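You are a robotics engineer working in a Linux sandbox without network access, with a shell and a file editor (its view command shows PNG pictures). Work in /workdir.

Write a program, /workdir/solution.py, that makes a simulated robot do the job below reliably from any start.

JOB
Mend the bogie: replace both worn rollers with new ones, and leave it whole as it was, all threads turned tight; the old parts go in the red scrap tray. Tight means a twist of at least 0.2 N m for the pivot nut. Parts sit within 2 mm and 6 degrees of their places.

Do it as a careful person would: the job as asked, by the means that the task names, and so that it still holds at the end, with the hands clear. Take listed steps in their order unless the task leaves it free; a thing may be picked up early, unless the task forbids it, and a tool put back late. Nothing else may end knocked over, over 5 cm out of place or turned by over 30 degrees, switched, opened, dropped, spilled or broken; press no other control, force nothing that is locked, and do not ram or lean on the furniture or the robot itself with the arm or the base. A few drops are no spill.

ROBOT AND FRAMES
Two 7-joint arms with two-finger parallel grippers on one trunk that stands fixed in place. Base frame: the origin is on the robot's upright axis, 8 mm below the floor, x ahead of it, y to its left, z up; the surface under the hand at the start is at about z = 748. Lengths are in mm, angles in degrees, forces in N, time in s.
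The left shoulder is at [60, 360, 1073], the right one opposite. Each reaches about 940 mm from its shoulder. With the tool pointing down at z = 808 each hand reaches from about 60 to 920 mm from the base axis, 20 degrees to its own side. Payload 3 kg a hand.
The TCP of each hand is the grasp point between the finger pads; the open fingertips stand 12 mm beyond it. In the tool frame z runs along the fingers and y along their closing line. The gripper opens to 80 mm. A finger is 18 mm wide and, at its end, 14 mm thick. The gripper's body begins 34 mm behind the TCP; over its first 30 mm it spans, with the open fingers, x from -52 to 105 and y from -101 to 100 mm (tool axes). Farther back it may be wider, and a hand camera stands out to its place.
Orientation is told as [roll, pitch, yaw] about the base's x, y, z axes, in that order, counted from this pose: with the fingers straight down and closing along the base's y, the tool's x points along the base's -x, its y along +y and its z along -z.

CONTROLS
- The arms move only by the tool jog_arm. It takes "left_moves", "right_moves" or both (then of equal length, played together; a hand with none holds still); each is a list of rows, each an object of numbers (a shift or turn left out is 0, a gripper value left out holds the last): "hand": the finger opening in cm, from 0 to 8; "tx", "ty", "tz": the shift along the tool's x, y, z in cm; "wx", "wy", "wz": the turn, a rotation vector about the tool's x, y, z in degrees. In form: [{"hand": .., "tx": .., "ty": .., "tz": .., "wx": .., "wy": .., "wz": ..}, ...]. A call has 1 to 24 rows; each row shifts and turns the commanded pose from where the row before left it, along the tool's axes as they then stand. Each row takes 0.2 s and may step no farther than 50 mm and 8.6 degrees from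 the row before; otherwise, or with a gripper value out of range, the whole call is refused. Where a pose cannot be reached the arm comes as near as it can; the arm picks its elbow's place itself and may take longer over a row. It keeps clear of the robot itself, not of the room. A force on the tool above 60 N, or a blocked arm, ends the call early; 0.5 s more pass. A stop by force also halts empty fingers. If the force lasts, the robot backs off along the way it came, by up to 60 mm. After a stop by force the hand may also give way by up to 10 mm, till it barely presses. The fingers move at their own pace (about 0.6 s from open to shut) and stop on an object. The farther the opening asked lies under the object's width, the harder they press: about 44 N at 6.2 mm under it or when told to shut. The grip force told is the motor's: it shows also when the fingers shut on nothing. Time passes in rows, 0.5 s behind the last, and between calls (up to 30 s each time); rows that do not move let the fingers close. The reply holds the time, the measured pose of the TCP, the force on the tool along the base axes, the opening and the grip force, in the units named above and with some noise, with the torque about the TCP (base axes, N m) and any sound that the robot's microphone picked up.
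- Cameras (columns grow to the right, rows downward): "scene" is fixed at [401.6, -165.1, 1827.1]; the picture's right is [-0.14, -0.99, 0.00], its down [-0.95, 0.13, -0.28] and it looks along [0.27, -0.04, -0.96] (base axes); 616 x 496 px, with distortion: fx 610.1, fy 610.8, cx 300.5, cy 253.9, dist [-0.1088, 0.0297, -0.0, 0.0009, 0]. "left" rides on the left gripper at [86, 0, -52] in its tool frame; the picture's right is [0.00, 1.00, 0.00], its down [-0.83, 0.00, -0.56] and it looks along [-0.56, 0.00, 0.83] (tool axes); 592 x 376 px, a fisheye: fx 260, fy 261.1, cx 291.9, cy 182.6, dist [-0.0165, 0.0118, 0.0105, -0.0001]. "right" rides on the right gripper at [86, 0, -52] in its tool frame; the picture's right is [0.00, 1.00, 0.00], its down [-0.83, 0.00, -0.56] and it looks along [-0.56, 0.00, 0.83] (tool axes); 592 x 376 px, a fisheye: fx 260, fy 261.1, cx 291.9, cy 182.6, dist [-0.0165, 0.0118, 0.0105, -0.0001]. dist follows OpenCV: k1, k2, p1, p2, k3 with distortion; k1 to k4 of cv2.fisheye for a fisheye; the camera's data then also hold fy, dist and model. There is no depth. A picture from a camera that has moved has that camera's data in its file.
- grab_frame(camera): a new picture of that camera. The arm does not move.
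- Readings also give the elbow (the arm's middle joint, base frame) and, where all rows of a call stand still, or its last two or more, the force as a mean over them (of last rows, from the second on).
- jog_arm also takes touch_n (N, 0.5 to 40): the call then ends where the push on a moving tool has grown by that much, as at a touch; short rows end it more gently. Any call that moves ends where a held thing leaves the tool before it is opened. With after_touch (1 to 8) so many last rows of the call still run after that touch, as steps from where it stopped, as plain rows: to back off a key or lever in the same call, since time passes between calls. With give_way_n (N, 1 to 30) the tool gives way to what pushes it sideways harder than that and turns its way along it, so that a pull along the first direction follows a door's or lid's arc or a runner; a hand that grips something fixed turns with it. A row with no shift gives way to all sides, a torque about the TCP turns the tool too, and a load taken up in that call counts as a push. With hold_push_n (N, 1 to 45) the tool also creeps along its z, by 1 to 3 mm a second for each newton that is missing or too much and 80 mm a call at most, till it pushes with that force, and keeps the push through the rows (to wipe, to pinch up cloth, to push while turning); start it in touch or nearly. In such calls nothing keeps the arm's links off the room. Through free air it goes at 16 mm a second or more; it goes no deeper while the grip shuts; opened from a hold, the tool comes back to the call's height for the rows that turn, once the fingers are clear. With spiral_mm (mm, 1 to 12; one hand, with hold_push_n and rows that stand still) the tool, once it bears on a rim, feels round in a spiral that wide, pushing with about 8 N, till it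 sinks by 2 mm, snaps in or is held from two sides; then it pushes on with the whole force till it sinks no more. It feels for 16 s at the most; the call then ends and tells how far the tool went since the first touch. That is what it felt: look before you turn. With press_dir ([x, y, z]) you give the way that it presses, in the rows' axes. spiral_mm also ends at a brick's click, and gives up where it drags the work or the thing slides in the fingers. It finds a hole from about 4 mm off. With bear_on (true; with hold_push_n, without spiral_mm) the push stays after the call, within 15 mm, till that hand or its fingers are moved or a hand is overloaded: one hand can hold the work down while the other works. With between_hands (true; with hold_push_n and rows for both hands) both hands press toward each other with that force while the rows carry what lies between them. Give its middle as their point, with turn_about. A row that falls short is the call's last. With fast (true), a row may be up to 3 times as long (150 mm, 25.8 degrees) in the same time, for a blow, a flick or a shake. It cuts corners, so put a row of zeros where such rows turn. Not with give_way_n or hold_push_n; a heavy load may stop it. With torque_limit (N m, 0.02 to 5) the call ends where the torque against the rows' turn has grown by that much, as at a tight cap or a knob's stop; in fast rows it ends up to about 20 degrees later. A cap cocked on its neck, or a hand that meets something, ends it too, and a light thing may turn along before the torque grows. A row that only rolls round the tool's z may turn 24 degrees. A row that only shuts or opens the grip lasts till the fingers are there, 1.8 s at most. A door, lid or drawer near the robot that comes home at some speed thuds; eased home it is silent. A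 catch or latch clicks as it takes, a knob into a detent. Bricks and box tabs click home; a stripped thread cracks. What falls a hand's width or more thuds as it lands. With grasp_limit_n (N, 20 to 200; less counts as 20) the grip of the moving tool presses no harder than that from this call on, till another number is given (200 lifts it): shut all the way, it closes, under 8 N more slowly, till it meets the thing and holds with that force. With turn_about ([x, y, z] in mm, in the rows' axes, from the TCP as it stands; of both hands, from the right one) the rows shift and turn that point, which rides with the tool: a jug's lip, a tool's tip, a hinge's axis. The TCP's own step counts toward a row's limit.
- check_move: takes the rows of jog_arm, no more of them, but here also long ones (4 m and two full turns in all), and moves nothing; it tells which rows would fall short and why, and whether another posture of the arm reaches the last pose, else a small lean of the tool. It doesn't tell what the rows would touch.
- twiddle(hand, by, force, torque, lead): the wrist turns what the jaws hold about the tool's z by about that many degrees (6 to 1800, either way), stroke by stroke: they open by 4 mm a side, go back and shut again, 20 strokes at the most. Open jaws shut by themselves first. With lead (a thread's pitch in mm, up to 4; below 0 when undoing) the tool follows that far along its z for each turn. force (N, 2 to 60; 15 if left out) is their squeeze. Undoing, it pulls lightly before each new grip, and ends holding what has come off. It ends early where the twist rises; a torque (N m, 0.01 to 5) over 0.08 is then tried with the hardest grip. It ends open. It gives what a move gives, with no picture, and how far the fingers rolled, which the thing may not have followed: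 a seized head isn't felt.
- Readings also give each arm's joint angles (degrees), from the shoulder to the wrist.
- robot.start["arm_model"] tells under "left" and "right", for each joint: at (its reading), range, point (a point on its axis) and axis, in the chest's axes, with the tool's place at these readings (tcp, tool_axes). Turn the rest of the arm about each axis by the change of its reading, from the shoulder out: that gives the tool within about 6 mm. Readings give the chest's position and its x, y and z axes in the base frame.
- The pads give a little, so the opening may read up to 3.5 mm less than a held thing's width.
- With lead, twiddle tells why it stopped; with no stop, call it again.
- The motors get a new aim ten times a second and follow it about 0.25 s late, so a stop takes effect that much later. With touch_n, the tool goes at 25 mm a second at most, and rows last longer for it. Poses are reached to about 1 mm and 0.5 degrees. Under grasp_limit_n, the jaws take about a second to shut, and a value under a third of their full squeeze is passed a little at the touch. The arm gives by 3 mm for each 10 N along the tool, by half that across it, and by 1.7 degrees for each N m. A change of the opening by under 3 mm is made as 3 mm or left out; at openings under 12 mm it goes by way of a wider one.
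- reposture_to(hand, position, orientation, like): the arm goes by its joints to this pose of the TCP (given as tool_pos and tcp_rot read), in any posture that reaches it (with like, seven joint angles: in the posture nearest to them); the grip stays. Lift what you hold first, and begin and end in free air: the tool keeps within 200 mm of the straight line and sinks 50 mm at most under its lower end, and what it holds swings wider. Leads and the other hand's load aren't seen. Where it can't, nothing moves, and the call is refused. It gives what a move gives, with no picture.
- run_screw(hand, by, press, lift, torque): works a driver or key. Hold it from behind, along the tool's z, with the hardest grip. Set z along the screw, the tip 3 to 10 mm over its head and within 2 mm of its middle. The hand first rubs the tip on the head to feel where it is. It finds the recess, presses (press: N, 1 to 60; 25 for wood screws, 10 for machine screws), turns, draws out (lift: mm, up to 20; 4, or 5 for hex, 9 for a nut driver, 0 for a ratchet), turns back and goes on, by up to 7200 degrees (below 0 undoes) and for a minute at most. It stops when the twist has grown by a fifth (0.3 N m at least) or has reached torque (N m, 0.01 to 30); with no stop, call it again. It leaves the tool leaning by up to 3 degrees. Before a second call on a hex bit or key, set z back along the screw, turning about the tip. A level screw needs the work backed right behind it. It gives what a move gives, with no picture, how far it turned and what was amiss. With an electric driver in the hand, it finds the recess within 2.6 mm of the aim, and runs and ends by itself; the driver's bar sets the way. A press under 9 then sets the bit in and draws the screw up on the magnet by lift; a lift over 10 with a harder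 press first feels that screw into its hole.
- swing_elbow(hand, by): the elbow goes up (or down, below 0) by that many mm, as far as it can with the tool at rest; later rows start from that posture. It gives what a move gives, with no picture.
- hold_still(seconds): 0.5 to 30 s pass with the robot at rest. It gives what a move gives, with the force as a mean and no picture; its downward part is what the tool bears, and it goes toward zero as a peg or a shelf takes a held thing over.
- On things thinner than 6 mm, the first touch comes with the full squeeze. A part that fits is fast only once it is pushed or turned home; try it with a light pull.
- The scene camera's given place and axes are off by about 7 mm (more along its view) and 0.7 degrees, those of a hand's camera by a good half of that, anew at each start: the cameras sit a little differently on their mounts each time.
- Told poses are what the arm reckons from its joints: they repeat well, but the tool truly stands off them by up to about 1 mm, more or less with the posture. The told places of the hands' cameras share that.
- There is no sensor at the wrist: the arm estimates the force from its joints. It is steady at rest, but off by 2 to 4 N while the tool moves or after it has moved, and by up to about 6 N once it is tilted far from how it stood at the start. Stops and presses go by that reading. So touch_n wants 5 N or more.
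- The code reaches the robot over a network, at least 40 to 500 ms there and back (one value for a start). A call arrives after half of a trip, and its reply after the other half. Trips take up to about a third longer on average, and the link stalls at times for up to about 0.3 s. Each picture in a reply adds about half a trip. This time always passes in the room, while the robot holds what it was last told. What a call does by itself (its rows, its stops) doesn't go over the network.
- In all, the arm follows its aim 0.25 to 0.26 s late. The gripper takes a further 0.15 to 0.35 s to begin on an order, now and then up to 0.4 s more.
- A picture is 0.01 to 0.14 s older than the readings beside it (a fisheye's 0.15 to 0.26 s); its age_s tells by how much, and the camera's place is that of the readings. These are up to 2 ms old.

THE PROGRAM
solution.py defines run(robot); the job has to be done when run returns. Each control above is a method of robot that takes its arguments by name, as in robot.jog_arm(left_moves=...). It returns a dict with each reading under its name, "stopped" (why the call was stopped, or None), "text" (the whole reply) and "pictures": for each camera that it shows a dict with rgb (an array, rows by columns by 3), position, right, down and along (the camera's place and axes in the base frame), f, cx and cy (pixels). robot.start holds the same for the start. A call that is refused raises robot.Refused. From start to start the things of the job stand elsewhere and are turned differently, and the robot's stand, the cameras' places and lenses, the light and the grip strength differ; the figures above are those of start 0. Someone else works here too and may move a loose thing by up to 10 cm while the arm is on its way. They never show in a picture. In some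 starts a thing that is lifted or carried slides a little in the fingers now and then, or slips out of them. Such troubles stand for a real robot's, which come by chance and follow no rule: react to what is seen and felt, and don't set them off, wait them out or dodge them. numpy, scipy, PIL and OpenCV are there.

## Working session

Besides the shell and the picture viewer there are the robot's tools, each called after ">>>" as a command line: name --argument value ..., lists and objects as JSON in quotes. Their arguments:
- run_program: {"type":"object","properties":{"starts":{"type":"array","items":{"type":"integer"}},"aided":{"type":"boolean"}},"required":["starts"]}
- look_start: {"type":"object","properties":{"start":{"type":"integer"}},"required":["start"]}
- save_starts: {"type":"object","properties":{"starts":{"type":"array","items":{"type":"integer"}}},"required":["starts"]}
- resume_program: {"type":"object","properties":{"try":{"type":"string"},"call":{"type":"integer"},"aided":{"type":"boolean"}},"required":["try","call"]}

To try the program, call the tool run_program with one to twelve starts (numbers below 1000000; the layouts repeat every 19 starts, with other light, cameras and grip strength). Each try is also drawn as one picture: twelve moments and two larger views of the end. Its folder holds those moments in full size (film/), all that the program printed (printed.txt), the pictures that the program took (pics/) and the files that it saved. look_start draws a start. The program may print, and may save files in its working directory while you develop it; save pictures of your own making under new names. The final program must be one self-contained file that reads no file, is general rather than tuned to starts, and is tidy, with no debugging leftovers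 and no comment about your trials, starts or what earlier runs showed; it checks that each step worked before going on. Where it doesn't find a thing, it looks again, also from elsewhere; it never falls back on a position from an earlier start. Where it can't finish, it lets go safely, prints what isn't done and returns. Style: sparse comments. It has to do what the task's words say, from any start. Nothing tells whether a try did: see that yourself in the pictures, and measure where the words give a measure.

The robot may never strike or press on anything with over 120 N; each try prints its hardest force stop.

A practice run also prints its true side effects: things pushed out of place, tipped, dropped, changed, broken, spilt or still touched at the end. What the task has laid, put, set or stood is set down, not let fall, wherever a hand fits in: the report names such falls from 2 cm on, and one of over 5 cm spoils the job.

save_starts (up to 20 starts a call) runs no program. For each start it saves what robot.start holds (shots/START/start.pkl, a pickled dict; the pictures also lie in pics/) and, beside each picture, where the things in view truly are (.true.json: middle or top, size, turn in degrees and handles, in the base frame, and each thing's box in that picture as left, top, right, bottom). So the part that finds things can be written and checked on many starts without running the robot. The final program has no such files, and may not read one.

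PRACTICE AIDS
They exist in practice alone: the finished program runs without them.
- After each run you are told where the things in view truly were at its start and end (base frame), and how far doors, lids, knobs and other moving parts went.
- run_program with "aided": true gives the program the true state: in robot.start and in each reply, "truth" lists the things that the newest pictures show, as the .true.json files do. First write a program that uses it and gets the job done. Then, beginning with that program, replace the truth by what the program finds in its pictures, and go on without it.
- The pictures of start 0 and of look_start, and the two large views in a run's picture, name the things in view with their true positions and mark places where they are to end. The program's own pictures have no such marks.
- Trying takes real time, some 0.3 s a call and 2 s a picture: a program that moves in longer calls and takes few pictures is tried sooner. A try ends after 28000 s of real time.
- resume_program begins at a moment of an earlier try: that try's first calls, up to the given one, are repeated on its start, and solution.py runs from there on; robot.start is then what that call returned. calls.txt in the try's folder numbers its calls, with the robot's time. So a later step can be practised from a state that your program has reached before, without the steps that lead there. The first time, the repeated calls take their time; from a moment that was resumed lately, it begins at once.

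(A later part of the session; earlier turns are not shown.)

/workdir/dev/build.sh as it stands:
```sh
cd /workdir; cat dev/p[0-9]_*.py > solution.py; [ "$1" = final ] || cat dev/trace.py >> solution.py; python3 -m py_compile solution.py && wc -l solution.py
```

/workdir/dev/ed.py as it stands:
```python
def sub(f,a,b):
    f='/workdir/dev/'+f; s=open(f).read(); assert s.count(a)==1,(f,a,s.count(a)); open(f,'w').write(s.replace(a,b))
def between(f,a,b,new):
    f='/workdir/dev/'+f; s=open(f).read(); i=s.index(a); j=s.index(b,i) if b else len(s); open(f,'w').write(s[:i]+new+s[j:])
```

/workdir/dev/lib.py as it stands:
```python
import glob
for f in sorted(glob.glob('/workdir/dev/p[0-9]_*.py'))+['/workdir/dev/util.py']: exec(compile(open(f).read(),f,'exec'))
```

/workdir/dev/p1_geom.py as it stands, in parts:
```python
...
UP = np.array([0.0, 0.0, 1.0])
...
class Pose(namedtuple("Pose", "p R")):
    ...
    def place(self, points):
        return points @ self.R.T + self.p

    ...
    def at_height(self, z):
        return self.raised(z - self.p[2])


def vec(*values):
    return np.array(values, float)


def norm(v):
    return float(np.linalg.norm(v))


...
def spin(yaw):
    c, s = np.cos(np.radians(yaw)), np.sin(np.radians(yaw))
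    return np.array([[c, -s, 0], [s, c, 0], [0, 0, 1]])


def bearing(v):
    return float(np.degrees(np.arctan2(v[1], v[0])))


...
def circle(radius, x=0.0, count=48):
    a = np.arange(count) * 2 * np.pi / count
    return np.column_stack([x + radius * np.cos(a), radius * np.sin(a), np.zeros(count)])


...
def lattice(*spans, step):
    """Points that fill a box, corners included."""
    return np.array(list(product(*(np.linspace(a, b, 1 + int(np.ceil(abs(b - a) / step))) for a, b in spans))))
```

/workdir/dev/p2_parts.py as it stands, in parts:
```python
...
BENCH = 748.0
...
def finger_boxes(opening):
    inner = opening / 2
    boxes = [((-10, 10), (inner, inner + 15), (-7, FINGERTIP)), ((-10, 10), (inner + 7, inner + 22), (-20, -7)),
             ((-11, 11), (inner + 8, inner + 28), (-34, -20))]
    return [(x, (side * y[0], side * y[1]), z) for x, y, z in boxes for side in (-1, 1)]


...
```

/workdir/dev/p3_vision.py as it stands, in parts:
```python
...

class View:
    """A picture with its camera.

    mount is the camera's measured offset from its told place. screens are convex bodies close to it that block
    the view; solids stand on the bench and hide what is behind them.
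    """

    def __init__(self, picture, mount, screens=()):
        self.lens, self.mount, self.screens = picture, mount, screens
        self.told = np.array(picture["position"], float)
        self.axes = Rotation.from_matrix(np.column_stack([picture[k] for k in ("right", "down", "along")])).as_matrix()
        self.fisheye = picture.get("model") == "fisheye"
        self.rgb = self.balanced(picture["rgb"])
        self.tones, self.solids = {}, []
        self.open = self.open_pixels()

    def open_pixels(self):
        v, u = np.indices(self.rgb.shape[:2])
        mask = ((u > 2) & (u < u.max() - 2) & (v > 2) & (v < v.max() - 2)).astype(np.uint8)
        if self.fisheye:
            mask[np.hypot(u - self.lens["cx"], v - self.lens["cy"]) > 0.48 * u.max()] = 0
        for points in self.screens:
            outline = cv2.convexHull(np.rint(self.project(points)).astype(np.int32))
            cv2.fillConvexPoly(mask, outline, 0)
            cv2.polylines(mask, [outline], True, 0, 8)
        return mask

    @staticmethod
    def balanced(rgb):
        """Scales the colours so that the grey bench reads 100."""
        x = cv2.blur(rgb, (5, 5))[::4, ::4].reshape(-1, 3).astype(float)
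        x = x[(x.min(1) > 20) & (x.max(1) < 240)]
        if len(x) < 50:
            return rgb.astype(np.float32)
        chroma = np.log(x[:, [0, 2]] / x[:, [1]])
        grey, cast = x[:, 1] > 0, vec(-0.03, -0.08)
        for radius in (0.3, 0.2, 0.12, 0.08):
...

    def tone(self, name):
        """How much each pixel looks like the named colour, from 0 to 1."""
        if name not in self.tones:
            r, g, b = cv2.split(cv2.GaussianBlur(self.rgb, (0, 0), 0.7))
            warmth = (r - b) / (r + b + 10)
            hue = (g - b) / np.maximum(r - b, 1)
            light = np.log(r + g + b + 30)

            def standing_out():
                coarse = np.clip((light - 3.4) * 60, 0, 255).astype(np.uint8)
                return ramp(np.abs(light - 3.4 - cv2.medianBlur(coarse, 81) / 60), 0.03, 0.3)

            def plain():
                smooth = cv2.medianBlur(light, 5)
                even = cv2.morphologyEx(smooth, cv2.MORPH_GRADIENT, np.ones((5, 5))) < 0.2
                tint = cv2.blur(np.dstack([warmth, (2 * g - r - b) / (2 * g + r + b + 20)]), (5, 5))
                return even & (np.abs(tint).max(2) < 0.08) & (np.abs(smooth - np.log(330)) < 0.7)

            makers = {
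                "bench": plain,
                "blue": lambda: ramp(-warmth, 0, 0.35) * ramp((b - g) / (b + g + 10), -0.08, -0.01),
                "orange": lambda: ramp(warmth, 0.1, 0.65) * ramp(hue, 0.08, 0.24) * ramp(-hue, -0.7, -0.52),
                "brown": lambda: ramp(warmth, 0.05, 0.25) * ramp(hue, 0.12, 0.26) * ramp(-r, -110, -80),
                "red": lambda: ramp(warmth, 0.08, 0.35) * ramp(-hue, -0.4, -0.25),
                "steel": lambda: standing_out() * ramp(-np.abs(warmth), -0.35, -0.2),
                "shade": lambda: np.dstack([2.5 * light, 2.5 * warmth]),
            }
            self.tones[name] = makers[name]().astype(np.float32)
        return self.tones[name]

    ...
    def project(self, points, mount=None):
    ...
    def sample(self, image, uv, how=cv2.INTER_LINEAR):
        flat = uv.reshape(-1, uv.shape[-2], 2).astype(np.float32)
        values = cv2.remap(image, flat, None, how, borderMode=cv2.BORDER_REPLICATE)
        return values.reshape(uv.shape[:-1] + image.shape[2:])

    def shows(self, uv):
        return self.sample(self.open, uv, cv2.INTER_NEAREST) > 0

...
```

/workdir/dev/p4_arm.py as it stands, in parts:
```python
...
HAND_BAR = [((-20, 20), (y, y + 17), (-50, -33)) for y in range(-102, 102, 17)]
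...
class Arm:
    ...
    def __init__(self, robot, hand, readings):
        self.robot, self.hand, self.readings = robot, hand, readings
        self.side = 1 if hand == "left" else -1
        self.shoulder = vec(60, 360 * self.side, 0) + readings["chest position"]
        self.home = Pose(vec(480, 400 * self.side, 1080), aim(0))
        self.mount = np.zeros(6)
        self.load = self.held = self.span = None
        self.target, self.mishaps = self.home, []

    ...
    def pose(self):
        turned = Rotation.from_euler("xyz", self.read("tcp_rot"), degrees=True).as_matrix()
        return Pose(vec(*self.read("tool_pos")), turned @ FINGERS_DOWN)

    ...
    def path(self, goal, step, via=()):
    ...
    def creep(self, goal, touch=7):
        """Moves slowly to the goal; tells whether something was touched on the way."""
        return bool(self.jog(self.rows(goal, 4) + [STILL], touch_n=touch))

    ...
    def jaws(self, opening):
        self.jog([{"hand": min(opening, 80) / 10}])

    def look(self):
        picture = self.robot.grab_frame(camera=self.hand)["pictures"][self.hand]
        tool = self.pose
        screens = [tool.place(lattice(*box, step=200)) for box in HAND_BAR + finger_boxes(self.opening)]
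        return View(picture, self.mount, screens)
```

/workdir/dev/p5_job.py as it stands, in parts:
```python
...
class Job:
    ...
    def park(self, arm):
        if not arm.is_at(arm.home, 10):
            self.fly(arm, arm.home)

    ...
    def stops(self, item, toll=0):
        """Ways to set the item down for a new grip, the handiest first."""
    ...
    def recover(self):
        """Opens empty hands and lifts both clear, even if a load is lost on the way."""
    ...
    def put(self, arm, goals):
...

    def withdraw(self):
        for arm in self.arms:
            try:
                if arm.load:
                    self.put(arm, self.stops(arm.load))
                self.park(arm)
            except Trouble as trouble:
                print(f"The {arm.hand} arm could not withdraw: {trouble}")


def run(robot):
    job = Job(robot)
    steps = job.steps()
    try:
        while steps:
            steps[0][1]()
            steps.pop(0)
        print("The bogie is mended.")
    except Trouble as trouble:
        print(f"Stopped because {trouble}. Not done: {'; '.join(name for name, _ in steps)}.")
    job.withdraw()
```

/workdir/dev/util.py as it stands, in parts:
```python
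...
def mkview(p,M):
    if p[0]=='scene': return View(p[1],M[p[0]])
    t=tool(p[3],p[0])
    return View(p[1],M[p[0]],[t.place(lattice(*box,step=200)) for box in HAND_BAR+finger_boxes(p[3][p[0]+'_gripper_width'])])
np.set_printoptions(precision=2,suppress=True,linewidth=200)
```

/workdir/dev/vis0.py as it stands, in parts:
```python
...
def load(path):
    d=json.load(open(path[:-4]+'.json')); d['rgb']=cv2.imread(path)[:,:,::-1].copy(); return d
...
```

```bash
cd /workdir; mkdir -p dev/bak5 && cp dev/p[0-9]_*.py dev/bak5/; cat > dev/t.py <<'EOF'
import sys; sys.path.insert(0,'dev')
from ed import *
sub('p3_vision.py','''    mount is the camera's measured offset from its told place. screens are convex bodies close to it that block
    the view; solids stand on the bench and hide what is behind them.
    """

    def __init__(self, picture, mount, screens=()):''','''    mount is the camera's measured offset from its told place, and cast its tint, if known. screens are convex bodies
    close to it that block the view; solids stand on the bench and hide what is behind them.
    """

    def __init__(self, picture, mount, screens=(), cast=None):''')
sub('p3_vision.py','''        self.rgb = self.balanced(picture["rgb"])
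        self.tones, self.solids = {}, []
        self.open = self.open_pixels()

    def open_pixels(self):
        v, u = np.indices(self.rgb.shape[:2])''','''        self.tones, self.solids = {}, []
        self.open = self.open_pixels()
        self.cast = self.bench_cast() if cast is None else cast
        self.rgb = self.balanced()

    def open_pixels(self):
        v, u = np.indices(self.lens["rgb"].shape[:2])''')
between('p3_vision.py','''    @staticmethod
    def balanced''','    def tone(self','''    def bench_cast(self):
        uv = self.project(lattice((540, 880), (-400, 400), (BENCH, BENCH), step=10))
        return np.median(chroma(self.sample(cv2.blur(self.lens["rgb"], (5, 5)), uv[self.shows(uv)])), 0)

    def balanced(self):
        """The colours, scaled so that the grey bench reads 100."""
        x = cv2.blur(self.lens["rgb"], (5, 5))[::4, ::4].reshape(-1, 3)
        exposed = (x.min(1) > 15) & (x.max(1) < 245)
        grey, cast = x, self.cast
        for radius in (0.2, 0.12, 0.08):
            near = x[exposed & (np.linalg.norm(chroma(x) - cast, axis=1) < radius)]
            if len(near) > 50:
                grey, cast = near, np.median(chroma(near), 0)
        white = np.exp([cast[0], 0, cast[1]]) * max(np.median(grey[:, 1]), 1)
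        return (self.lens["rgb"] * (100 / white)).astype(np.float32)

''')
sub('p3_vision.py','''class View:
''','''def chroma(colours):
    return np.log((colours[:, [0, 2]] + 0.5) / (colours[:, [1]] + 0.5))


class View:
''')
sub('p4_arm.py','''        self.mount = np.zeros(6)
''','''        self.mount, self.cast = np.zeros(6), None
''')
sub('p4_arm.py','''        return View(picture, self.mount, screens)
''','''        view = View(picture, self.mount, screens, self.cast)
        self.cast = view.cast
        return view
''')
sub('util.py','''    return View(p[1],M[p[0]],[t.place(lattice(*box,step=200)) for box in HAND_BAR+finger_boxes(p[3][p[0]+'_gripper_width'])])''','''    v=View(p[1],M[p[0]],[t.place(lattice(*box,step=200)) for box in HAND_BAR+finger_boxes(p[3][p[0]+'_gripper_width'])],M.get('cast'+p[0])); M['cast'+p[0]]=v.cast
    return v''')
EOF
python3 dev/t.py
cat > dev/hues.py <<'EOF'
import sys; sys.path.insert(0,'dev')
from lib import *
import os
R={}
for d in sorted(os.listdir('shots'),key=int):
    st=pickle.load(open(f'shots/{d}/start.pkl','rb'))
    for h in('left','right'):
        try: v=View(st['pictures'][h],np.zeros(6))
        except Exception as e: print(d,h,e); continue
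        T=json.load(open(f'shots/{d}/pics/000_{h}.true.json'))['things']
        im=cv2.GaussianBlur(v.rgb,(0,0),0.7)
        for t in T:
            n=t['name']
            if n=='red scrap tray': sets={'tray':vec(*t['top'])+lattice((-70,70),(-45,45),(0,0),step=10)@spin(t['yaw']).T}; tn='red'
            elif n=='side plate': sets={'plate':vec(*t['centre'])+np.array([[x,y,5] for x in(-30,-25,25,30) for y in(-10,0,10)])@spin(t['yaw']).T}; tn='blue'
            elif 'roller' in n:
                c=vec(*t['centre']); b=bearing(v.told-c); tn='orange' if 'new' in n else 'brown'
                sets={n[:3]+' side':c+np.array([spin(b+a)@vec(29,0,z) for a in(-30,0,30) for z in(-15,-5,5)])}
                if 'new' in n: sets['new top']=c+circle(25,count=12)+UP*30
            else: continue
            for k,P in sets.items():
                uv=v.project(P); ok=v.shows(uv)&(uv[:,1]<240)
                if ok.mean()<0.8: continue
                r,g,b=np.median(v.sample(im,uv[ok]),0)
                R.setdefault(k,[]).append((d+h[0],(r-b)/(r+b+10),(g-b)/max(r-b,1) if k!='plate' else (b-g)/(b+g+10),r,np.median(v.sample(v.tone(tn),uv[ok]))))
for k,rows in R.items():
    A=np.array([r[1:] for r in rows]); print(k,len(rows))
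    for j,n in enumerate(['warm','hue','r','tone']):
        o=np.argsort(A[:,j]); print('  ',n,np.percentile(A[:,j],[5,50,95]),' low:',' '.join('%s=%.2f'%(rows[i][0],A[i,j]) for i in o[:6]),' high:',' '.join('%s=%.2f'%(rows[i][0],A[i,j]) for i in o[-6:]))
EOF
python3 dev/hues.py
```

```text
new side 511
   warm [0.54 0.72 0.88]  low: 184r=-0.40 203r=-0.39 108r=-0.36 165r=-0.27 127r=-0.02 134r=0.01  high: 17r=0.91 15l=0.91 130l=0.91 8l=0.92 123l=0.93 123l=0.93
   hue [0.26 0.36 0.43]  low: 203r=-36.70 184r=-32.16 108r=-29.32 127r=-9.61 134r=-4.21 165r=-2.25  high: 217l=0.46 167l=0.47 176l=0.47 194l=0.48 109l=0.49 190r=0.73
   r [ 81.49 105.31 137.16]  low: 184r=36.99 108r=38.93 165r=45.58 203r=48.54 152r=50.55 190r=60.99  high: 123l=156.61 137l=159.23 123l=159.41 107l=160.48 8l=161.51 182l=165.69
   tone [0.83 1.   1.  ]  low: 203r=0.00 108r=0.00 185r=0.00 184r=0.00 165r=0.00 128r=0.00  high: 217r=1.00 218l=1.00 218l=1.00 218r=1.00 1l=1.00 1l=1.00
new top 429
   warm [0.11 0.39 0.57]  low: 194r=0.02 174r=0.02 139r=0.04 10r=0.05 169r=0.05 139r=0.05  high: 184l=0.60 198l=0.61 147l=0.61 151l=0.62 176l=0.63 151l=0.69
   hue [0.25 0.37 0.61]  low: 110r=0.18 113l=0.20 164l=0.21 164r=0.21 172r=0.21 164l=0.22  high: 123l=0.78 174r=0.81 149r=0.82 149r=0.85 174r=0.92 194r=1.05
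   r [105.89 146.81 198.09]  low: 191l=87.11 191r=91.54 149r=94.75 194r=96.37 149r=96.51 153r=97.63  high: 128l=213.29 127l=217.69 198l=218.83 148r=221.57 112l=222.13 205l=222.28
   tone [0.02 0.54 0.87]  low: 10r=0.00 194r=0.00 174r=0.00 174r=0.00 153r=0.00 153r=0.00  high: 127l=0.94 194l=0.96 109l=0.98 151l=1.00 151l=1.00 176l=1.00
tray 263
   warm [0.37 0.46 0.55]  low: 6r=0.33 128r=0.33 211r=0.34 131r=0.35 161r=0.35 113l=0.35  high: 182l=0.57 112l=0.57 8l=0.57 177r=0.58 210r=0.61 142l=0.61
   hue [-0.02  0.11  0.2 ]  low: 128r=-0.10 171l=-0.06 211r=-0.05 6r=-0.04 211l=-0.04 108r=-0.04  high: 11r=0.22 210r=0.22 159l=0.22 206r=0.23 177r=0.23 142l=0.24
   r [ 94.44 113.85 131.6 ]  low: 150l=86.28 212l=87.10 6l=91.04 106l=91.78 51l=92.35 183l=92.36  high: 109r=134.01 138l=134.01 182l=140.67 198r=141.35 138r=143.20 107r=147.44
   tone [1. 1. 1.]  low: 6r=0.94 128r=0.95 211r=0.98 131r=0.99 211l=1.00 212l=1.00  high: 216r=1.00 217l=1.00 217r=1.00 218l=1.00 218r=1.00 0l=1.00
plate 189
   warm [-0.42 -0.36 -0.28]  low: 198r=-0.46 12l=-0.44 12r=-0.44 115l=-0.44 124r=-0.43 184l=-0.43  high: 196l=-0.26 132l=-0.24 156l=-0.23 106l=-0.23 145l=-0.23 191l=-0.11
   hue [0.13 0.17 0.21]  low: 145l=0.08 191l=0.09 113l=0.10 174r=0.11 156l=0.11 155r=0.12  high: 135r=0.21 215r=0.21 4r=0.21 173r=0.21 170l=0.21 115l=0.23
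   r [41.64 50.34 61.64]  low: 115l=38.64 165l=39.06 184l=39.31 120l=40.23 155l=40.29 2l=40.88  high: 174r=64.07 196l=64.33 109l=64.46 149l=65.76 182l=66.54 191l=66.86
   tone [0.82 1.   1.  ]  low: 191l=0.50 106l=0.53 145l=0.55 132l=0.67 156l=0.72 196l=0.77  high: 210r=1.00 215l=1.00 215r=1.00 216r=1.00 218l=1.00 218r=1.00
wor side 512
   warm [0.23 0.35 0.51]  low: 6r=0.02 103r=0.08 101r=0.11 7r=0.15 138l=0.19 158l=0.19  high: 8r=0.56 215r=0.59 17r=0.60 190r=0.61 190r=0.61 215r=0.61
   hue [0.25 0.37 0.48]  low: 108r=0.03 7r=0.09 139r=0.10 196r=0.11 164r=0.16 110l=0.16  high: 145l=0.66 195r=0.67 103r=0.74 138l=0.83 6r=1.03 101r=1.28
   r [24.91 38.72 51.22]  low: 101r=15.28 164r=15.49 201r=16.02 6r=16.07 103r=16.44 145r=17.80  high: 178l=57.41 138l=57.55 118l=57.86 182l=60.26 14l=60.63 112l=63.77
   tone [0.91 1.   1.  ]  low: 182l=0.23 113l=0.65 108r=0.70 199r=0.71 144l=0.72 211r=0.75  high: 8r=1.00 9l=1.00 9r=1.00 9r=1.00 10l=1.00 10l=1.00
```

```bash
cd /workdir; cat > dev/t.py <<'EOF'
import sys; sys.path.insert(0,'dev')
from ed import *
between('p5_job.py','    def withdraw(self):','''

def run(robot)''','''    def withdraw(self):
        """Sets down whatever is still held and takes the hands clear."""
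        for arm in sorted(self.arms, key=lambda arm: not arm.load):
            for _ in range(4):
                try:
                    if arm.load:
                        self.put(arm, self.stops(arm.load))
                    else:
                        self.park(arm)
                except Trouble:
                    self.recover()
            if arm.load:
                print(f"The {arm.hand} hand finds no place for the {arm.load.part.name} and still holds it.")
''')
EOF
python3 dev/t.py; sh dev/build.sh; cat dev/trace.py; cat dev/sh.sh; grep -n -B6 -A12 "no longer" runs/029_start45/printed.txt | cut -c1-200 | head -60
```

```text
1578 solution.py


# ---- development tracing (not part of the final program)
import pickle as _pk, traceback as _tb, time as _time
_LOG=[]; _TXT=open('trace.txt','w'); _S={'n':0,'truth':{},'t':0,'views':0}
def _say(*a):
    print(*a,file=_TXT); _TXT.flush()
def _f(v,d=1): return '['+' '.join('%.*f'%(d,x) for x in v)+']'
def _P(p): return '%s y%.1f l%.1f'%(_f(p.p),bearing(p.R[:,0]),lean(p.R))
class _Proxy:
    def __init__(s,r): s.r=r; s.start=r.start; s.Refused=r.Refused
    def __getattr__(s,name):
        def f(**k):
            o=getattr(s.r,name)(**k); _S['n']+=1
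            _LOG.append((name,k,{a:b for a,b in o.items() if a not in('scene','left','right')}))
            if name=='grab_frame':
                _S['views']+=1; tr=o.get('truth') or []
                _S['truth']=tr
                _say('%d   pic#%d %s'%(_S['n'],_S['views']-1,k['camera']),'; '.join('%s %s y%.0f t%.0f'%(t['name'],_f(t['centre'],0),t['yaw'],t['tilt']) for t in tr if 'centre' in t and _S.get((t['name'],tuple(t['centre'])))is None))
                for t in tr:
                    if 'centre' in t: _S[(t['name'],tuple(t['centre']))]=1
            elif 'left_tool_pos' in o:
                h=k.get('hand') or ('left' if 'left_moves' in k else 'right'); _S['t']=o['t']
                _say('%d   %s t%.0f %s %s %s w%.1f F%s q%s %s %s'%(_S['n'],name,o['t'],h[0],_f(o[h+'_tool_pos']),_f(o[h+'_tcp_rot']),o[h+'_gripper_width'],_f(o[h+'_force'],0),_f(o[h+'_joint angles'],0),
                     {a:b for a,b in k.items() if not a.endswith('moves') and a not in('hand','press_dir')} or '',('STOP '+o['stopped'].replace('stopped in row','r').replace(' (right hand)','').replace(' (left hand)','').replace('the force on the tool changed by as much as was asked','touch').split('; the commanded')[0][:150] if o['stopped'] else '')+(' SOUND %s'%[(a,b) for a,b in o.items() if 'sound' in a or 'hear' in a or 'micro' in a] if any('sound' in a or 'hear' in a or 'micro' in a for a in o) else '')+(' rolled %s'%o['fingers rolled'] if 'fingers rolled' in o else '')))
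            return o
        return f
def _err(part,pose):
    nm={'scrap tray':'red steel tray'}.get(part.name,part.name); c=[t for t in _S['truth'] if t['name']==nm and 'centre' in t]
    if not c: return ''
    t=min(c,key=lambda t:norm(pose.p-t['centre']))
    return 'ERR %s dy%.1f tilt%.0f'%(_f(pose.p-t['centre']),wrap(bearing(pose.R[:,0])-t['yaw'],60 if part is NUT else 180) if part.name in('pivot nut','side plate','scrap tray') else 0,t['tilt'])
def _wrap(cls,name,after=None):
    g=getattr(cls,name)
    def f(self,*a,**k):
        if after is None: _say('>>',name,' '.join(x.part.name for x in a if isinstance(x,Item)))
        try: r=g(self,*a,**k)
        except Trouble as e:
            if not getattr(e,'told',0): e.told=1; _say('!! TROUBLE in',name,':',e); _S['tr']=_S.get('tr',0)+1; 'slipped out' not in str(e)[:32] and _S['tr']<12 and print('t%.0f TROUBLE'%_S['t'],name,str(e)[:110])
            raise
        if after: _say('--',name,after(self,r,*a,**k))
        return r
    setattr(cls,name,f)
_ag=agreement
_LAST={}
_look=Arm.look
def _l(self):
    v=_look(self); _LAST['v']=v; return v
Arm.look=_l
for _n in ('drag','survey','transfer','pick','put','find','comb_bench','unscrew','tighten','recover','withdraw'): _wrap(Job,_n)
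def _q(part,pose,views): return '%s ag%.2f co%.2f %s'%(_P(pose),_ag(part,pose,views),contrast(part,pose,views)[0],_err(part,pose))
_wrap(Job,'follow',lambda s,r,i,v:'%s %s %s'%(i.part.name,r,_q(i.part,i.pose,[v])))
_wrap(Job,'recognise',lambda s,r,i,v,*a:'%s %s seated=%s %s'%(i.part.name,r,i.seated,_q(i.part,i.pose,v)))
_sa=sits_at
def sits_at(p,seat,v):
    r=_sa(p,seat,v); _say('-- sits_at %s %s %s'%(p.name,r,_q(p,fit(p,seat,v,[1,1,3,0,0,3]),v))); return r
_wrap(Job,'check_grip',lambda s,r,a:'held %s %s | %s'%(_f(a.held.p),_f(rotvec(a.held.R)),_q(a.load.part,a.pose@a.held,[r])))
_wrap(Job,'see_nut',lambda s,r:'gap %.1f %s'%(r,_q(NUT,s.nut.pose,[_LAST['v']])))
_wrap(Job,'nut_holds',lambda s,r:str(r))
_wrap(Job,'measure_bogie',lambda s,r,p:'%s mounts %s %s'%(r and _q(PLATE,s.bogie.raised(104),r[:5]),_f(s.arms[0].mount,2),_f(s.arms[1].mount,2))+(' helper ag %.2f'%_ag(PLATE,s.bogie.raised(104),r[5:]) if r else ''))
_wrap(Job,'best_grip',lambda s,r,i,p:r and '%s %s yaw %.0f tilt %.0f'%(r[0].hand,_f(r[1].p),yaw_of(r[1].R),lean(r[1].R)))
_wrap(Job,'best_drag',lambda s,r,i:r and '%s %s yaw %.0f tilt %.0f by %s'%(r[0].hand,_f(r[1].p),yaw_of(r[1].R),lean(r[1].R),_f(r[2],0)))
_run=run; _init=Job.__init__
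def _i(self,r): _init(self,r); _S['job']=self
Job.__init__=_i
def run(robot):
    try: _run(_Proxy(robot))
    except Exception: _say(_tb.format_exc()); raise
    finally:
        j=_S['job']; _pk.dump(_LOG,open('log.pkl','wb'))
        _pk.dump(dict(mounts={a.hand:a.mount for a in j.arms},bogie=j.bogie and tuple(j.bogie)),open('state.pkl','wb'))
grep -v "pic#[0-9]* [a-z]* $" | sed -E 's/ q\[[^]]*\]//; s/ +jog_arm//; s/ dy0.0//; s/seated=False //' | cut -c1-${1:-170}
1:t377 TROUBLE follow the worn roller is no longer where it was
2-The bogie is mended.
```

```bash
cd /workdir; cat > dev/t.py <<'EOF'
import sys; sys.path.insert(0,'dev')
from ed import *
between('p5_job.py','    def withdraw(self):','''

def run(robot)''','''    def let_go(self, arm):
        """Sets the load down on a free spot or, failing that, on whatever is under it."""
        for _ in range(3):
            try:
                if arm.load:
                    self.put(arm, self.stops(arm.load))
            except Trouble:
                self.recover()
        if arm.load:
            arm.creep(arm.pose.at_height(self.bench))
            arm.load = None
            arm.jaws(arm.opening + 15)

    def withdraw(self):
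        for arm in sorted(self.arms, key=lambda arm: not arm.load):
            try:
                self.let_go(arm)
                self.park(arm)
            except Trouble as trouble:
                print(f"The {arm.hand} arm could not withdraw: {trouble}.")
                self.recover()
''')
EOF
python3 dev/t.py; sh dev/build.sh; grep -n -B14 -A12 "no longer" runs/029_start45/trace.txt | sh dev/sh.sh 200 | head -60
```

```text
1586 solution.py
149-113 t364 l [582.3 147.6 785.5] [-0.1 0.1 -45.5] w79.6 F[-1 -1 -0]  
150-114 t366 l [581.9 147.5 810.1] [-0.1 0.1 -45.5] w79.6 F[-1 -2 -0]  
151-115 t367 l [581.9 147.8 849.5] [-0.1 0.0 -45.5] w79.6 F[-0 -1 -2]  
152-116   pic#23 left worn roller [583 148 766] y150 t0
153--- follow worn roller True [582.5 147.8 766.7] y-30.0 l0.0 ag0.95 co0.73 ERR [-0.5 -0.2 0.7] tilt0
154->> pick worn roller
155--- best_grip right [582.5 147.8 784.7] yaw 60 tilt 0
156-117 t369 l [582.4 148.0 937.8] [-0.1 0.0 -45.5] w79.6 F[-1 -0 -1]  
157-118 t372 l [478.5 400.7 1078.7] [-0.3 -0.1 -0.2] w79.6 F[-0 -0 -0]  
158-119 t376 r [581.8 147.4 936.0] [0.0 0.3 60.0] w80.0 F[-1 -1 -1]  
160--- follow worn roller True [583.2 148.0 766.7] y-30.0 l0.0 ag0.60 co0.65 ERR [0.2 -0.0 0.7] tilt0
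161-121 t377 r [583.6 148.5 840.1] [0.2 -0.1 60.0] w80.0 F[-0 0 -0]  
162-122   pic#25 right worn roller [627 173 766] y151 t0
163:!! TROUBLE in follow : the worn roller is no longer where it was
164->> recover 
165-123 t378 l [478.8 400.5 1078.6] [-0.3 -0.1 0.1] w79.6 F[-2 2 0]  
166-124 t379 r [583.5 148.6 840.1] [0.2 -0.1 60.0] w80.0 F[-0 0 -0]  
167-125 t381 r [583.0 148.5 936.4] [0.1 -0.3 60.0] w80.0 F[1 0 0]  
168->> find worn roller
169-126 t385 r [479.3 -399.9 1081.1] [0.0 -0.2 0.3] w80.0 F[0 1 -2]  
170-127 t389 l [590.9 184.3 946.1] [0.0 -10.0 -102.0] w79.6 F[-1 1 1]  
172-129 t393 l [548.5 162.4 946.7] [0.2 -10.0 -22.1] w79.6 F[-1 -0 1]  
174-131 t396 l [563.6 116.8 946.7] [0.1 -9.9 57.6] w79.6 F[-2 0 0]  
```

>>> run_program --starts '[51,112,164,208,130,158,165,143,121,182,102,167]' --aided true

```text
start 51: the program ran to its end; ended at 807 s after 292 calls; force stops 0; side effects: none; picture: runs/036_start51/film.png
truly, at the start (base frame, mm): side plate middle [768.0, -119.0, 839.0], turned -97.0 degrees; new roller middle [866.0, -32.0, 765.0], turned -17.0 degrees; new roller middle [710.0, 183.0, 765.0], turned -158.0 degrees; pivot nut middle [768.0, -119.0, 854.0], turned 64.0 degrees; worn roller middle [773.0, -71.0, 803.0], turned -97.0 degrees; worn roller middle [762.0, -167.0, 803.0], turned -97.0 degrees; red scrap tray top [757.0, -339.0, 739.0], turned -97.0 degrees
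truly, at the end (base frame, mm): side plate middle [768.0, -119.0, 839.0], turned -97.0 degrees; new roller middle [762.0, -167.0, 803.0], turned 52.0 degrees; new roller middle [773.0, -71.0, 803.0], turned 166.0 degrees; pivot nut middle [768.0, -119.0, 851.0], turned -175.0 degrees; worn roller middle [764.0, -287.0, 769.0], turned -81.0 degrees; worn roller middle [752.0, -390.0, 769.0], turned 69.0 degrees; red scrap tray top [758.0, -339.0, 739.0], turned -97.0 degrees; red steel tray middle [758.0, -339.0, 753.0], turned -97.0 degrees
t387 TROUBLE follow the new roller is no longer where it was
The bogie is mended.

start 112: the program ran to its end; ended at 787 s after 291 calls; force stops 0; side effects: none; picture: runs/036_start112/film.png
truly, at the start (base frame, mm): side plate middle [744.0, -17.0, 844.0], turned -91.0 degrees; new roller middle [905.0, 265.0, 770.0], turned -65.0 degrees; new roller middle [724.0, 204.0, 770.0], turned -61.0 degrees; pivot nut middle [744.0, -17.0, 857.0], turned 40.0 degrees; worn roller middle [745.0, 31.0, 808.0], turned -91.0 degrees; worn roller middle [744.0, -65.0, 808.0], turned -91.0 degrees; red scrap tray top [756.0, -237.0, 744.0], turned -91.0 degrees; red steel tray middle [756.0, -237.0, 758.0], turned -91.0 degrees
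truly, at the end (base frame, mm): side plate middle [744.0, -16.0, 844.0], turned -91.0 degrees; new roller middle [745.0, 31.0, 808.0], turned -111.0 degrees; new roller middle [744.0, -65.0, 808.0], turned -93.0 degrees; pivot nut middle [744.0, -17.0, 857.0], turned 126.0 degrees; worn roller middle [759.0, -184.0, 774.0], turned -76.0 degrees; worn roller middle [756.0, -289.0, 774.0], turned 75.0 degrees; red scrap tray top [756.0, -237.0, 744.0], turned -91.0 degrees
The bogie is mended.

start 164: the program ran to its end; ended at 816 s after 286 calls; force stops 1, the hardest at 60 N; side effects: none; picture: runs/036_start164/film.png
truly, at the start (base frame, mm): side plate middle [768.0, -54.0, 851.0], turned -87.0 degrees; new roller middle [756.0, 102.0, 777.0], turned 79.0 degrees; new roller middle [749.0, 262.0, 777.0], turned 144.0 degrees; pivot nut middle [768.0, -54.0, 867.0], turned 78.0 degrees; worn roller middle [766.0, -6.0, 815.0], turned -87.0 degrees; worn roller middle [770.0, -102.0, 815.0], turned -87.0 degrees; red scrap tray top [793.0, -273.0, 751.0], turned -87.0 degrees; red steel tray middle [793.0, -273.0, 765.0], turned -87.0 degrees
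truly, at the end (base frame, mm): side plate middle [768.0, -54.0, 851.0], turned -87.0 degrees; new roller middle [766.0, -6.0, 815.0], turned 66.0 degrees; new roller middle [770.0, -102.0, 815.0], turned 171.0 degrees; pivot nut middle [768.0, -54.0, 864.0], turned -160.0 degrees; worn roller middle [752.0, -212.0, 781.0], turned -134.0 degrees; worn roller middle [772.0, -326.0, 781.0], turned -129.0 degrees; red scrap tray top [794.0, -273.0, 751.0], turned -87.0 degrees
The bogie is mended.

start 208: the program ran to its end; ended at 720 s after 248 calls; force stops 0; side effects: none; picture: runs/036_start208/film.png
truly, at the start (base frame, mm): side plate middle [772.0, -219.0, 844.0], turned -95.0 degrees; new roller middle [770.0, -64.0, 770.0], turned -120.0 degrees; new roller middle [836.0, 40.0, 770.0], turned 162.0 degrees; pivot nut middle [772.0, -219.0, 858.0], turned 138.0 degrees; worn roller middle [776.0, -171.0, 808.0], turned -95.0 degrees; worn roller middle [767.0, -267.0, 808.0], turned -95.0 degrees; red scrap tray top [767.0, -439.0, 744.0], turned -95.0 degrees; red steel tray middle [767.0, -439.0, 758.0], turned -95.0 degrees
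truly, at the end (base frame, mm): side plate middle [772.0, -219.0, 844.0], turned -95.0 degrees; new roller middle [776.0, -171.0, 808.0], turned -96.0 degrees; new roller middle [767.0, -267.0, 808.0], turned -159.0 degrees; pivot nut middle [772.0, -219.0, 857.0], turned 68.0 degrees; worn roller middle [773.0, -388.0, 774.0], turned -125.0 degrees; worn roller middle [763.0, -491.0, 774.0], turned -5.0 degrees; red scrap tray top [767.0, -439.0, 744.0], turned -95.0 degrees; red steel tray middle [767.0, -439.0, 758.0], turned -95.0 degrees
t430 TROUBLE follow the side plate is no longer where it was
The bogie is mended.

start 130: the program ran to its end; ended at 787 s after 274 calls; force stops 0; side effects: none; picture: runs/036_start130/film.png
truly, at the start (base frame, mm): side plate middle [780.0, -147.0, 837.0], turned -95.0 degrees; new roller middle [813.0, 127.0, 763.0], turned -104.0 degrees; new roller middle [824.0, 26.0, 763.0], turned 112.0 degrees; pivot nut middle [780.0, -147.0, 849.0], turned -95.0 degrees; worn roller middle [785.0, -99.0, 801.0], turned -95.0 degrees; worn roller middle [776.0, -195.0, 801.0], turned -95.0 degrees; red scrap tray top [774.0, -367.0, 737.0], turned -95.0 degrees
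truly, at the end (base frame, mm): side plate middle [781.0, -147.0, 837.0], turned -96.0 degrees; new roller middle [785.0, -99.0, 801.0], turned -139.0 degrees; new roller middle [776.0, -195.0, 801.0], turned 121.0 degrees; pivot nut middle [780.0, -147.0, 849.0], turned -179.0 degrees; worn roller middle [780.0, -316.0, 767.0], turned -125.0 degrees; worn roller middle [771.0, -421.0, 767.0], turned 70.0 degrees; red scrap tray top [774.0, -367.0, 737.0], turned -95.0 degrees; red steel tray middle [774.0, -367.0, 751.0], turned -95.0 degrees
The bogie is mended.

start 158: the program ran to its end; ended at 826 s after 311 calls; force stops 0; side effects: none; picture: runs/036_start158/film.png
truly, at the start (base frame, mm): side plate middle [747.0, 51.0, 835.0], turned -86.0 degrees; new roller middle [763.0, 249.0, 761.0], turned -11.0 degrees; new roller middle [635.0, 297.0, 761.0], turned -10.0 degrees; pivot nut middle [747.0, 51.0, 849.0], turned 81.0 degrees; worn roller middle [743.0, 99.0, 799.0], turned -86.0 degrees; worn roller middle [750.0, 3.0, 799.0], turned -86.0 degrees; red scrap tray top [776.0, -167.0, 735.0], turned -86.0 degrees
truly, at the end (base frame, mm): side plate middle [747.0, 51.0, 835.0], turned -86.0 degrees; new roller middle [744.0, 99.0, 799.0], turned -38.0 degrees; new roller middle [750.0, 4.0, 799.0], turned -51.0 degrees; pivot nut middle [747.0, 51.0, 848.0], turned -104.0 degrees; worn roller middle [773.0, -116.0, 765.0], turned -56.0 degrees; worn roller middle [779.0, -221.0, 765.0], turned -56.0 degrees; red scrap tray top [776.0, -167.0, 735.0], turned -86.0 degrees
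t420 TROUBLE follow the side plate is no longer where it was
The bogie is mended.

start 165: the program ran to its end; ended at 662 s after 240 calls; force stops 0; side effects: none; picture: runs/036_start165/film.png
truly, at the start (base frame, mm): side plate middle [768.0, -119.0, 839.0], turned -97.0 degrees; new roller middle [866.0, -32.0, 765.0], turned -17.0 degrees; new roller middle [710.0, 183.0, 765.0], turned -158.0 degrees; pivot nut middle [768.0, -119.0, 854.0], turned 64.0 degrees; worn roller middle [773.0, -71.0, 803.0], turned -97.0 degrees; worn roller middle [762.0, -167.0, 803.0], turned -97.0 degrees; red scrap tray top [757.0, -339.0, 739.0], turned -97.0 degrees; red steel tray middle [757.0, -339.0, 753.0], turned -97.0 degrees
truly, at the end (base frame, mm): side plate middle [588.0, -280.0, 740.0], turned -150.0 degrees; new roller middle [937.0, 14.0, 765.0], turned -18.0 degrees; new roller middle [710.0, 183.0, 765.0], turned -158.0 degrees; pivot nut middle [608.0, -160.0, 742.0], turned -150.0 degrees; worn roller middle [764.0, -288.0, 769.0], turned -127.0 degrees; worn roller middle [752.0, -393.0, 769.0], turned 69.0 degrees; red scrap tray top [757.0, -339.0, 739.0], turned -97.0 degrees; red steel tray middle [757.0, -339.0, 753.0], turned -97.0 degrees
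t408 TROUBLE follow the new roller is no longer where it was
t445 TROUBLE drag no hand can get at the new roller
t468 TROUBLE drag no hand can get at the new roller
t529 TROUBLE comb_bench the new roller cannot be found
t546 TROUBLE drag no hand can get at the new roller
t569 TROUBLE drag no hand can get at the new roller
t635 TROUBLE comb_bench the new roller cannot be found
t652 TROUBLE drag no hand can get at the new roller
t658 TROUBLE transfer the new roller could not be brought to its place (the new roller is no longer where it was; the new roller can
Stopped because the new roller could not be brought to its place (the new roller is no longer where it was; the new roller cannot be found; no hand can get at the new roller). Not done: fit the new rollers and the side plate; fit the nut and turn it tight; check the scrap tray.

start 143: the program ran to its end; ended at 662 s after 256 calls; force stops 0; side effects: none; picture: runs/036_start143/film.png
truly, at the start (base frame, mm): side plate middle [797.0, -102.0, 853.0], turned -96.0 degrees; new roller middle [655.0, -99.0, 779.0], turned 64.0 degrees; new roller middle [738.0, 141.0, 779.0], turned 61.0 degrees; pivot nut middle [797.0, -102.0, 870.0], turned -106.0 degrees; worn roller middle [802.0, -54.0, 817.0], turned -96.0 degrees; worn roller middle [792.0, -149.0, 817.0], turned -96.0 degrees; red scrap tray top [788.0, -322.0, 753.0], turned -96.0 degrees; red steel tray middle [788.0, -322.0, 767.0], turned -96.0 degrees
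truly, at the end (base frame, mm): side plate middle [797.0, -102.0, 853.0], turned -96.0 degrees; new roller middle [802.0, -54.0, 817.0], turned -17.0 degrees; new roller middle [792.0, -150.0, 817.0], turned 70.0 degrees; pivot nut middle [797.0, -102.0, 866.0], turned -169.0 degrees; worn roller middle [793.0, -272.0, 783.0], turned -96.0 degrees; worn roller middle [783.0, -373.0, 783.0], turned -81.0 degrees; red scrap tray top [788.0, -322.0, 753.0], turned -96.0 degrees
t324 TROUBLE follow the new roller is no longer where it was
The bogie is mended.

start 121: the program ran to its end; ended at 743 s after 245 calls; force stops 0; side effects: none; picture: runs/036_start121/film.png
truly, at the start (base frame, mm): side plate middle [762.0, 68.0, 840.0], turned -87.0 degrees; new roller middle [852.0, 252.0, 766.0], turned 73.0 degrees; new roller middle [781.0, 410.0, 766.0], turned -165.0 degrees; pivot nut middle [762.0, 68.0, 853.0], turned -87.0 degrees; worn roller middle [760.0, 116.0, 804.0], turned -87.0 degrees; worn roller middle [764.0, 20.0, 804.0], turned -87.0 degrees; red scrap tray top [787.0, -151.0, 740.0], turned -87.0 degrees; red steel tray middle [787.0, -151.0, 754.0], turned -87.0 degrees
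truly, at the end (base frame, mm): side plate middle [762.0, 68.0, 840.0], turned -87.0 degrees; new roller middle [760.0, 116.0, 804.0], turned 30.0 degrees; new roller middle [764.0, 20.0, 804.0], turned 138.0 degrees; pivot nut middle [762.0, 68.0, 853.0], turned -42.0 degrees; worn roller middle [784.0, -99.0, 770.0], turned -87.0 degrees; worn roller middle [791.0, -204.0, 770.0], turned -72.0 degrees; red scrap tray top [787.0, -151.0, 740.0], turned -87.0 degrees
The bogie is mended.

start 182: the program ran to its end; ended at 715 s after 240 calls; force stops 0; side effects: none; picture: runs/036_start182/film.png
truly, at the start (base frame, mm): side plate middle [760.0, -116.0, 839.0], turned -94.0 degrees; new roller middle [651.0, -13.0, 765.0], turned -66.0 degrees; new roller middle [764.0, 181.0, 765.0], turned 65.0 degrees; pivot nut middle [760.0, -116.0, 854.0], turned -16.0 degrees; worn roller middle [764.0, -68.0, 803.0], turned -94.0 degrees; worn roller middle [756.0, -164.0, 803.0], turned -94.0 degrees; red scrap tray top [758.0, -337.0, 739.0], turned -94.0 degrees
truly, at the end (base frame, mm): side plate middle [760.0, -117.0, 839.0], turned -95.0 degrees; new roller middle [757.0, -164.0, 803.0], turned -40.0 degrees; new roller middle [764.0, -69.0, 803.0], turned 31.0 degrees; pivot nut middle [760.0, -116.0, 851.0], turned 133.0 degrees; worn roller middle [763.0, -285.0, 769.0], turned -80.0 degrees; worn roller middle [755.0, -389.0, 769.0], turned 71.0 degrees; red scrap tray top [758.0, -337.0, 739.0], turned -94.0 degrees; red steel tray middle [758.0, -337.0, 753.0], turned -94.0 degrees
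The bogie is mended.

start 102: the program ran to its end; ended at 733 s after 269 calls; force stops 0; side effects: none; picture: runs/036_start102/film.png
truly, at the start (base frame, mm): side plate middle [762.0, 68.0, 840.0], turned -87.0 degrees; new roller middle [852.0, 252.0, 766.0], turned 73.0 degrees; new roller middle [781.0, 410.0, 766.0], turned -165.0 degrees; pivot nut middle [762.0, 68.0, 853.0], turned -87.0 degrees; worn roller middle [760.0, 116.0, 804.0], turned -87.0 degrees; worn roller middle [764.0, 20.0, 804.0], turned -87.0 degrees; red scrap tray top [787.0, -151.0, 740.0], turned -87.0 degrees; red steel tray middle [787.0, -151.0, 754.0], turned -87.0 degrees
truly, at the end (base frame, mm): side plate middle [762.0, 68.0, 840.0], turned -87.0 degrees; new roller middle [760.0, 116.0, 804.0], turned 30.0 degrees; new roller middle [764.0, 20.0, 804.0], turned 138.0 degrees; pivot nut middle [762.0, 68.0, 853.0], turned -100.0 degrees; worn roller middle [786.0, -100.0, 770.0], turned -87.0 degrees; worn roller middle [793.0, -205.0, 770.0], turned -72.0 degrees; red scrap tray top [787.0, -151.0, 740.0], turned -87.0 degrees
The bogie is mended.

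start 167: the program ran to its end; ended at 692 s after 260 calls; force stops 0; side effects: none; picture: runs/036_start167/film.png
truly, at the start (base frame, mm): side plate middle [773.0, -78.0, 844.0], turned -91.0 degrees; new roller middle [814.0, 115.0, 770.0], turned 128.0 degrees; new roller middle [639.0, 200.0, 770.0], turned -115.0 degrees; pivot nut middle [773.0, -78.0, 859.0], turned 121.0 degrees; worn roller middle [774.0, -30.0, 808.0], turned -91.0 degrees; worn roller middle [773.0, -126.0, 808.0], turned -91.0 degrees; red scrap tray top [785.0, -298.0, 744.0], turned -91.0 degrees; red steel tray middle [785.0, -298.0, 758.0], turned -91.0 degrees
truly, at the end (base frame, mm): side plate middle [774.0, -78.0, 844.0], turned -91.0 degrees; new roller middle [774.0, -30.0, 808.0], turned 93.0 degrees; new roller middle [773.0, -126.0, 808.0], turned -102.0 degrees; pivot nut middle [773.0, -78.0, 856.0], turned 73.0 degrees; worn roller middle [787.0, -247.0, 774.0], turned -121.0 degrees; worn roller middle [784.0, -352.0, 774.0], turned 74.0 degrees; red scrap tray top [785.0, -298.0, 744.0], turned -91.0 degrees
The bogie is mended.
```

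```bash
cd /workdir; grep -n -B12 -A16 "no longer" runs/036_start165/trace.txt | sh dev/sh.sh 200 | head -50; echo; grep -n "STOP" runs/036_start164/trace.txt | grep -v touch | sh dev/sh.sh 260
```

```text
165-122   pic#25 right worn roller [764 -288 769] y-127 t0
166--- follow worn roller True [763.4 -289.4 768.1] y53.5 l0.0 ag0.96 co0.73 ERR [-0.6 -1.4 -0.9] tilt0
167->> transfer new roller
168->> pick new roller
169--- best_grip right [868.1 -37.9 787.1] yaw -0 tilt 33
170-123 t401 r [762.1 -289.0 933.9] [0.0 0.1 38.3] w79.9 F[-0 1 0]  
171-124 t404 r [773.2 -38.2 933.1] [-0.3 -32.8 0.2] w79.9 F[-0 1 1]  
173--- follow new roller True [867.4 -33.6 764.1] y-0.0 l0.0 ag1.00 co0.79 ERR [1.4 -1.6 -0.9] tilt0
174-126 t406 r [866.0 -33.8 934.5] [0.2 -33.3 -0.1] w70.0 F[-0 2 1]  
175-127 t408 r [868.0 -33.2 842.4] [0.2 -33.0 -0.1] w70.0 F[-1 3 -0]  
176-128   pic#27 right new roller [937 14 765] y-18 t0; axle grease tin [953 393 776] y-75 t0
177:!! TROUBLE in follow : the new roller is no longer where it was
178->> recover 
179-129 t410 l [478.2 397.7 1081.2] [0.4 -0.1 0.0] w79.9 F[-2 -1 1]  
180-130 t411 r [868.1 -33.3 842.6] [0.2 -33.0 -0.1] w70.0 F[-1 3 -0]  
181-131 t413 r [868.0 -33.1 933.6] [0.2 -33.0 -0.2] w70.0 F[-3 2 1]  
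182->> find new roller
183-132 t418 r [793.5 -98.6 944.2] [-0.1 -9.9 102.1] w79.9 F[2 2 0]  
185-134 t422 r [796.7 -62.5 944.3] [0.0 -19.7 22.0] w79.9 F[-2 2 2]  
187-136 t427 r [768.5 -37.0 944.3] [0.1 -10.1 -57.9] w79.9 F[-1 2 1]  
189--- sits_at new roller False [761.8 -168.0 801.2] y83.3 l0.0 ag0.00 co-0.00 ERR [-175.2 -182.0 36.2] tilt0
190--- sits_at new roller False [773.0 -72.7 802.1] y83.3 l0.0 ag0.00 co0.00 ERR [-164.0 -86.7 37.1] tilt0
191--- recognise new roller True [938.3 13.1 764.1] y0.0 l0.0 ag0.91 co0.83 ERR [1.3 -0.9 -0.9] tilt0
192-138 t435 r [787.1 -81.8 943.4] [0.0 -9.9 96.6] w79.9 F[2 0 1]  
193-139 t436 r [788.9 -83.8 943.9] [0.1 -9.9 103.1] w79.9 F[2 1 -0]  
--
364--- sits_at new roller False [761.9 -168.0 802.1] y83.3 l0.0 ag0.00 co-0.01 ERR [-175.1 -182.0 37.1] tilt0
365--- sits_at new roller False [773.0 -72.7 802.1] y83.3 l0.0 ag0.00 co0.00 ERR [-164.0 -86.7 37.1] tilt0
366--- recognise new roller True [938.9 13.6 764.1] y-0.0 l0.0 ag0.95 co0.80 ERR [1.9 -0.4 -0.9] tilt0
367->> pick new roller
368--- best_grip None
369->> drag new roller
370--- best_drag None
371-!! TROUBLE in drag : no hand can get at the new roller
372->> recover 
373-238 t657 l [479.9 400.8 1080.2] [0.2 0.1 -0.1] w79.9 F[-3 -1 1]  
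374-239 t658 r [765.4 -28.3 944.7] [-0.2 -10.3 -56.9] w79.9 F[-0 3 1]  
375:!! TROUBLE in transfer : the new roller could not be brought to its place (the new roller is no longer where it was; the new roller cannot be found; no hand can get at the new roller)
376->> withdraw 
377-240 t662 r [479.9 -400.7 1078.2] [0.0 -0.1 0.0] w79.9 F[-0 2 -0]  

53:43   twiddle t210 r [767.4 -54.8 890.9] [0.3 0.6 -132.1] w24.3 F[-0 0 -2] {'by': -1800, 'force': 45, 'lead': -2} STOP it has come off its thread and is still held rolled -900.0
61:49 t221 r [608.5 -13.3 776.1] [0.3 0.8 59.8] w0.0 F[0 -0 0]  STOP r 14: the held thing left the tool
199:141 t395 l [708.3 178.4 818.8] [0.2 0.1 -37.3] w5.9 F[-1 -1 -1]  STOP r 5: the held thing left the tool
376:270   twiddle t790 r [767.9 -53.4 871.9] [0.0 -0.4 75.0] w39.2 F[-1 0 0] {'by': 1800, 'force': 25, 'lead': 2, 'torque': 0.4} STOP the twist at the wrist rose to the torque asked for rolled 176.0
```

```bash
cd /workdir; grep -n -i "force" runs/036_start164/calls.txt | head; python3 - <<'EOF'
import pickle,numpy as np
L=pickle.load(open('/workdir/runs/036_start164/log.pkl','rb'))
for i,(n,k,o) in enumerate(L):
    t=o.get('text','')
    if o.get('stopped') and 'as much as was asked' not in o['stopped']: print(i+1,n,o['stopped'][:300])
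    for h in('left','right'):
        if h+'_force' in o and np.linalg.norm(o[h+'_force'])>25: print(i+1,n,h,o[h+'_force'])
EOF
grep -n "twiddle" runs/036_start164/trace.txt | sh dev/sh.sh 300; grep -h -B1 "no longer" runs/0[23]*/trace.txt | grep -c TROUBLE
```

```text
25 jog_arm stopped in row 9 (right hand): the force on the tool passed its limit at 60 N (the readings are from after the stop); the commanded pose is now the measured one
43 twiddle it has come off its thread and is still held
49 jog_arm stopped in row 14 (right hand): the held thing left the tool; the commanded pose is now the measured one
141 jog_arm stopped in row 5 (left hand): the held thing left the tool; the commanded pose is now the measured one
270 twiddle the twist at the wrist rose to the torque asked for
42:33   twiddle t129 r [768.0 -53.4 878.8] [-0.1 -0.1 -131.6] w38.3 F[-1 -2 1] {'by': -1800, 'force': 45, 'lead': -2}  rolled -870.0
53:43   twiddle t210 r [767.4 -54.8 890.9] [0.3 0.6 -132.1] w24.3 F[-0 0 -2] {'by': -1800, 'force': 45, 'lead': -2} STOP it has come off its thread and is still held rolled -900.0
336:236   twiddle t619 r [767.7 -54.0 877.1] [-0.9 -0.3 -87.3] w38.6 F[-1 -0 -1] {'by': 1800, 'force': 25, 'lead': 2, 'torque': 0.4}  rolled 1080.0
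351:249   twiddle t708 r [767.6 -54.2 873.9] [0.0 -1.0 -87.1] w38.6 F[1 -1 -1] {'by': 1800, 'force': 25, 'lead': 2, 'torque': 0.4}  rolled 1080.0
376:270   twiddle t790 r [767.9 -53.4 871.9] [0.0 -0.4 75.0] w39.2 F[-1 0 0] {'by': 1800, 'force': 25, 'lead': 2, 'torque': 0.4} STOP the twist at the wrist rose to the torque asked for rolled 176.0
34
```

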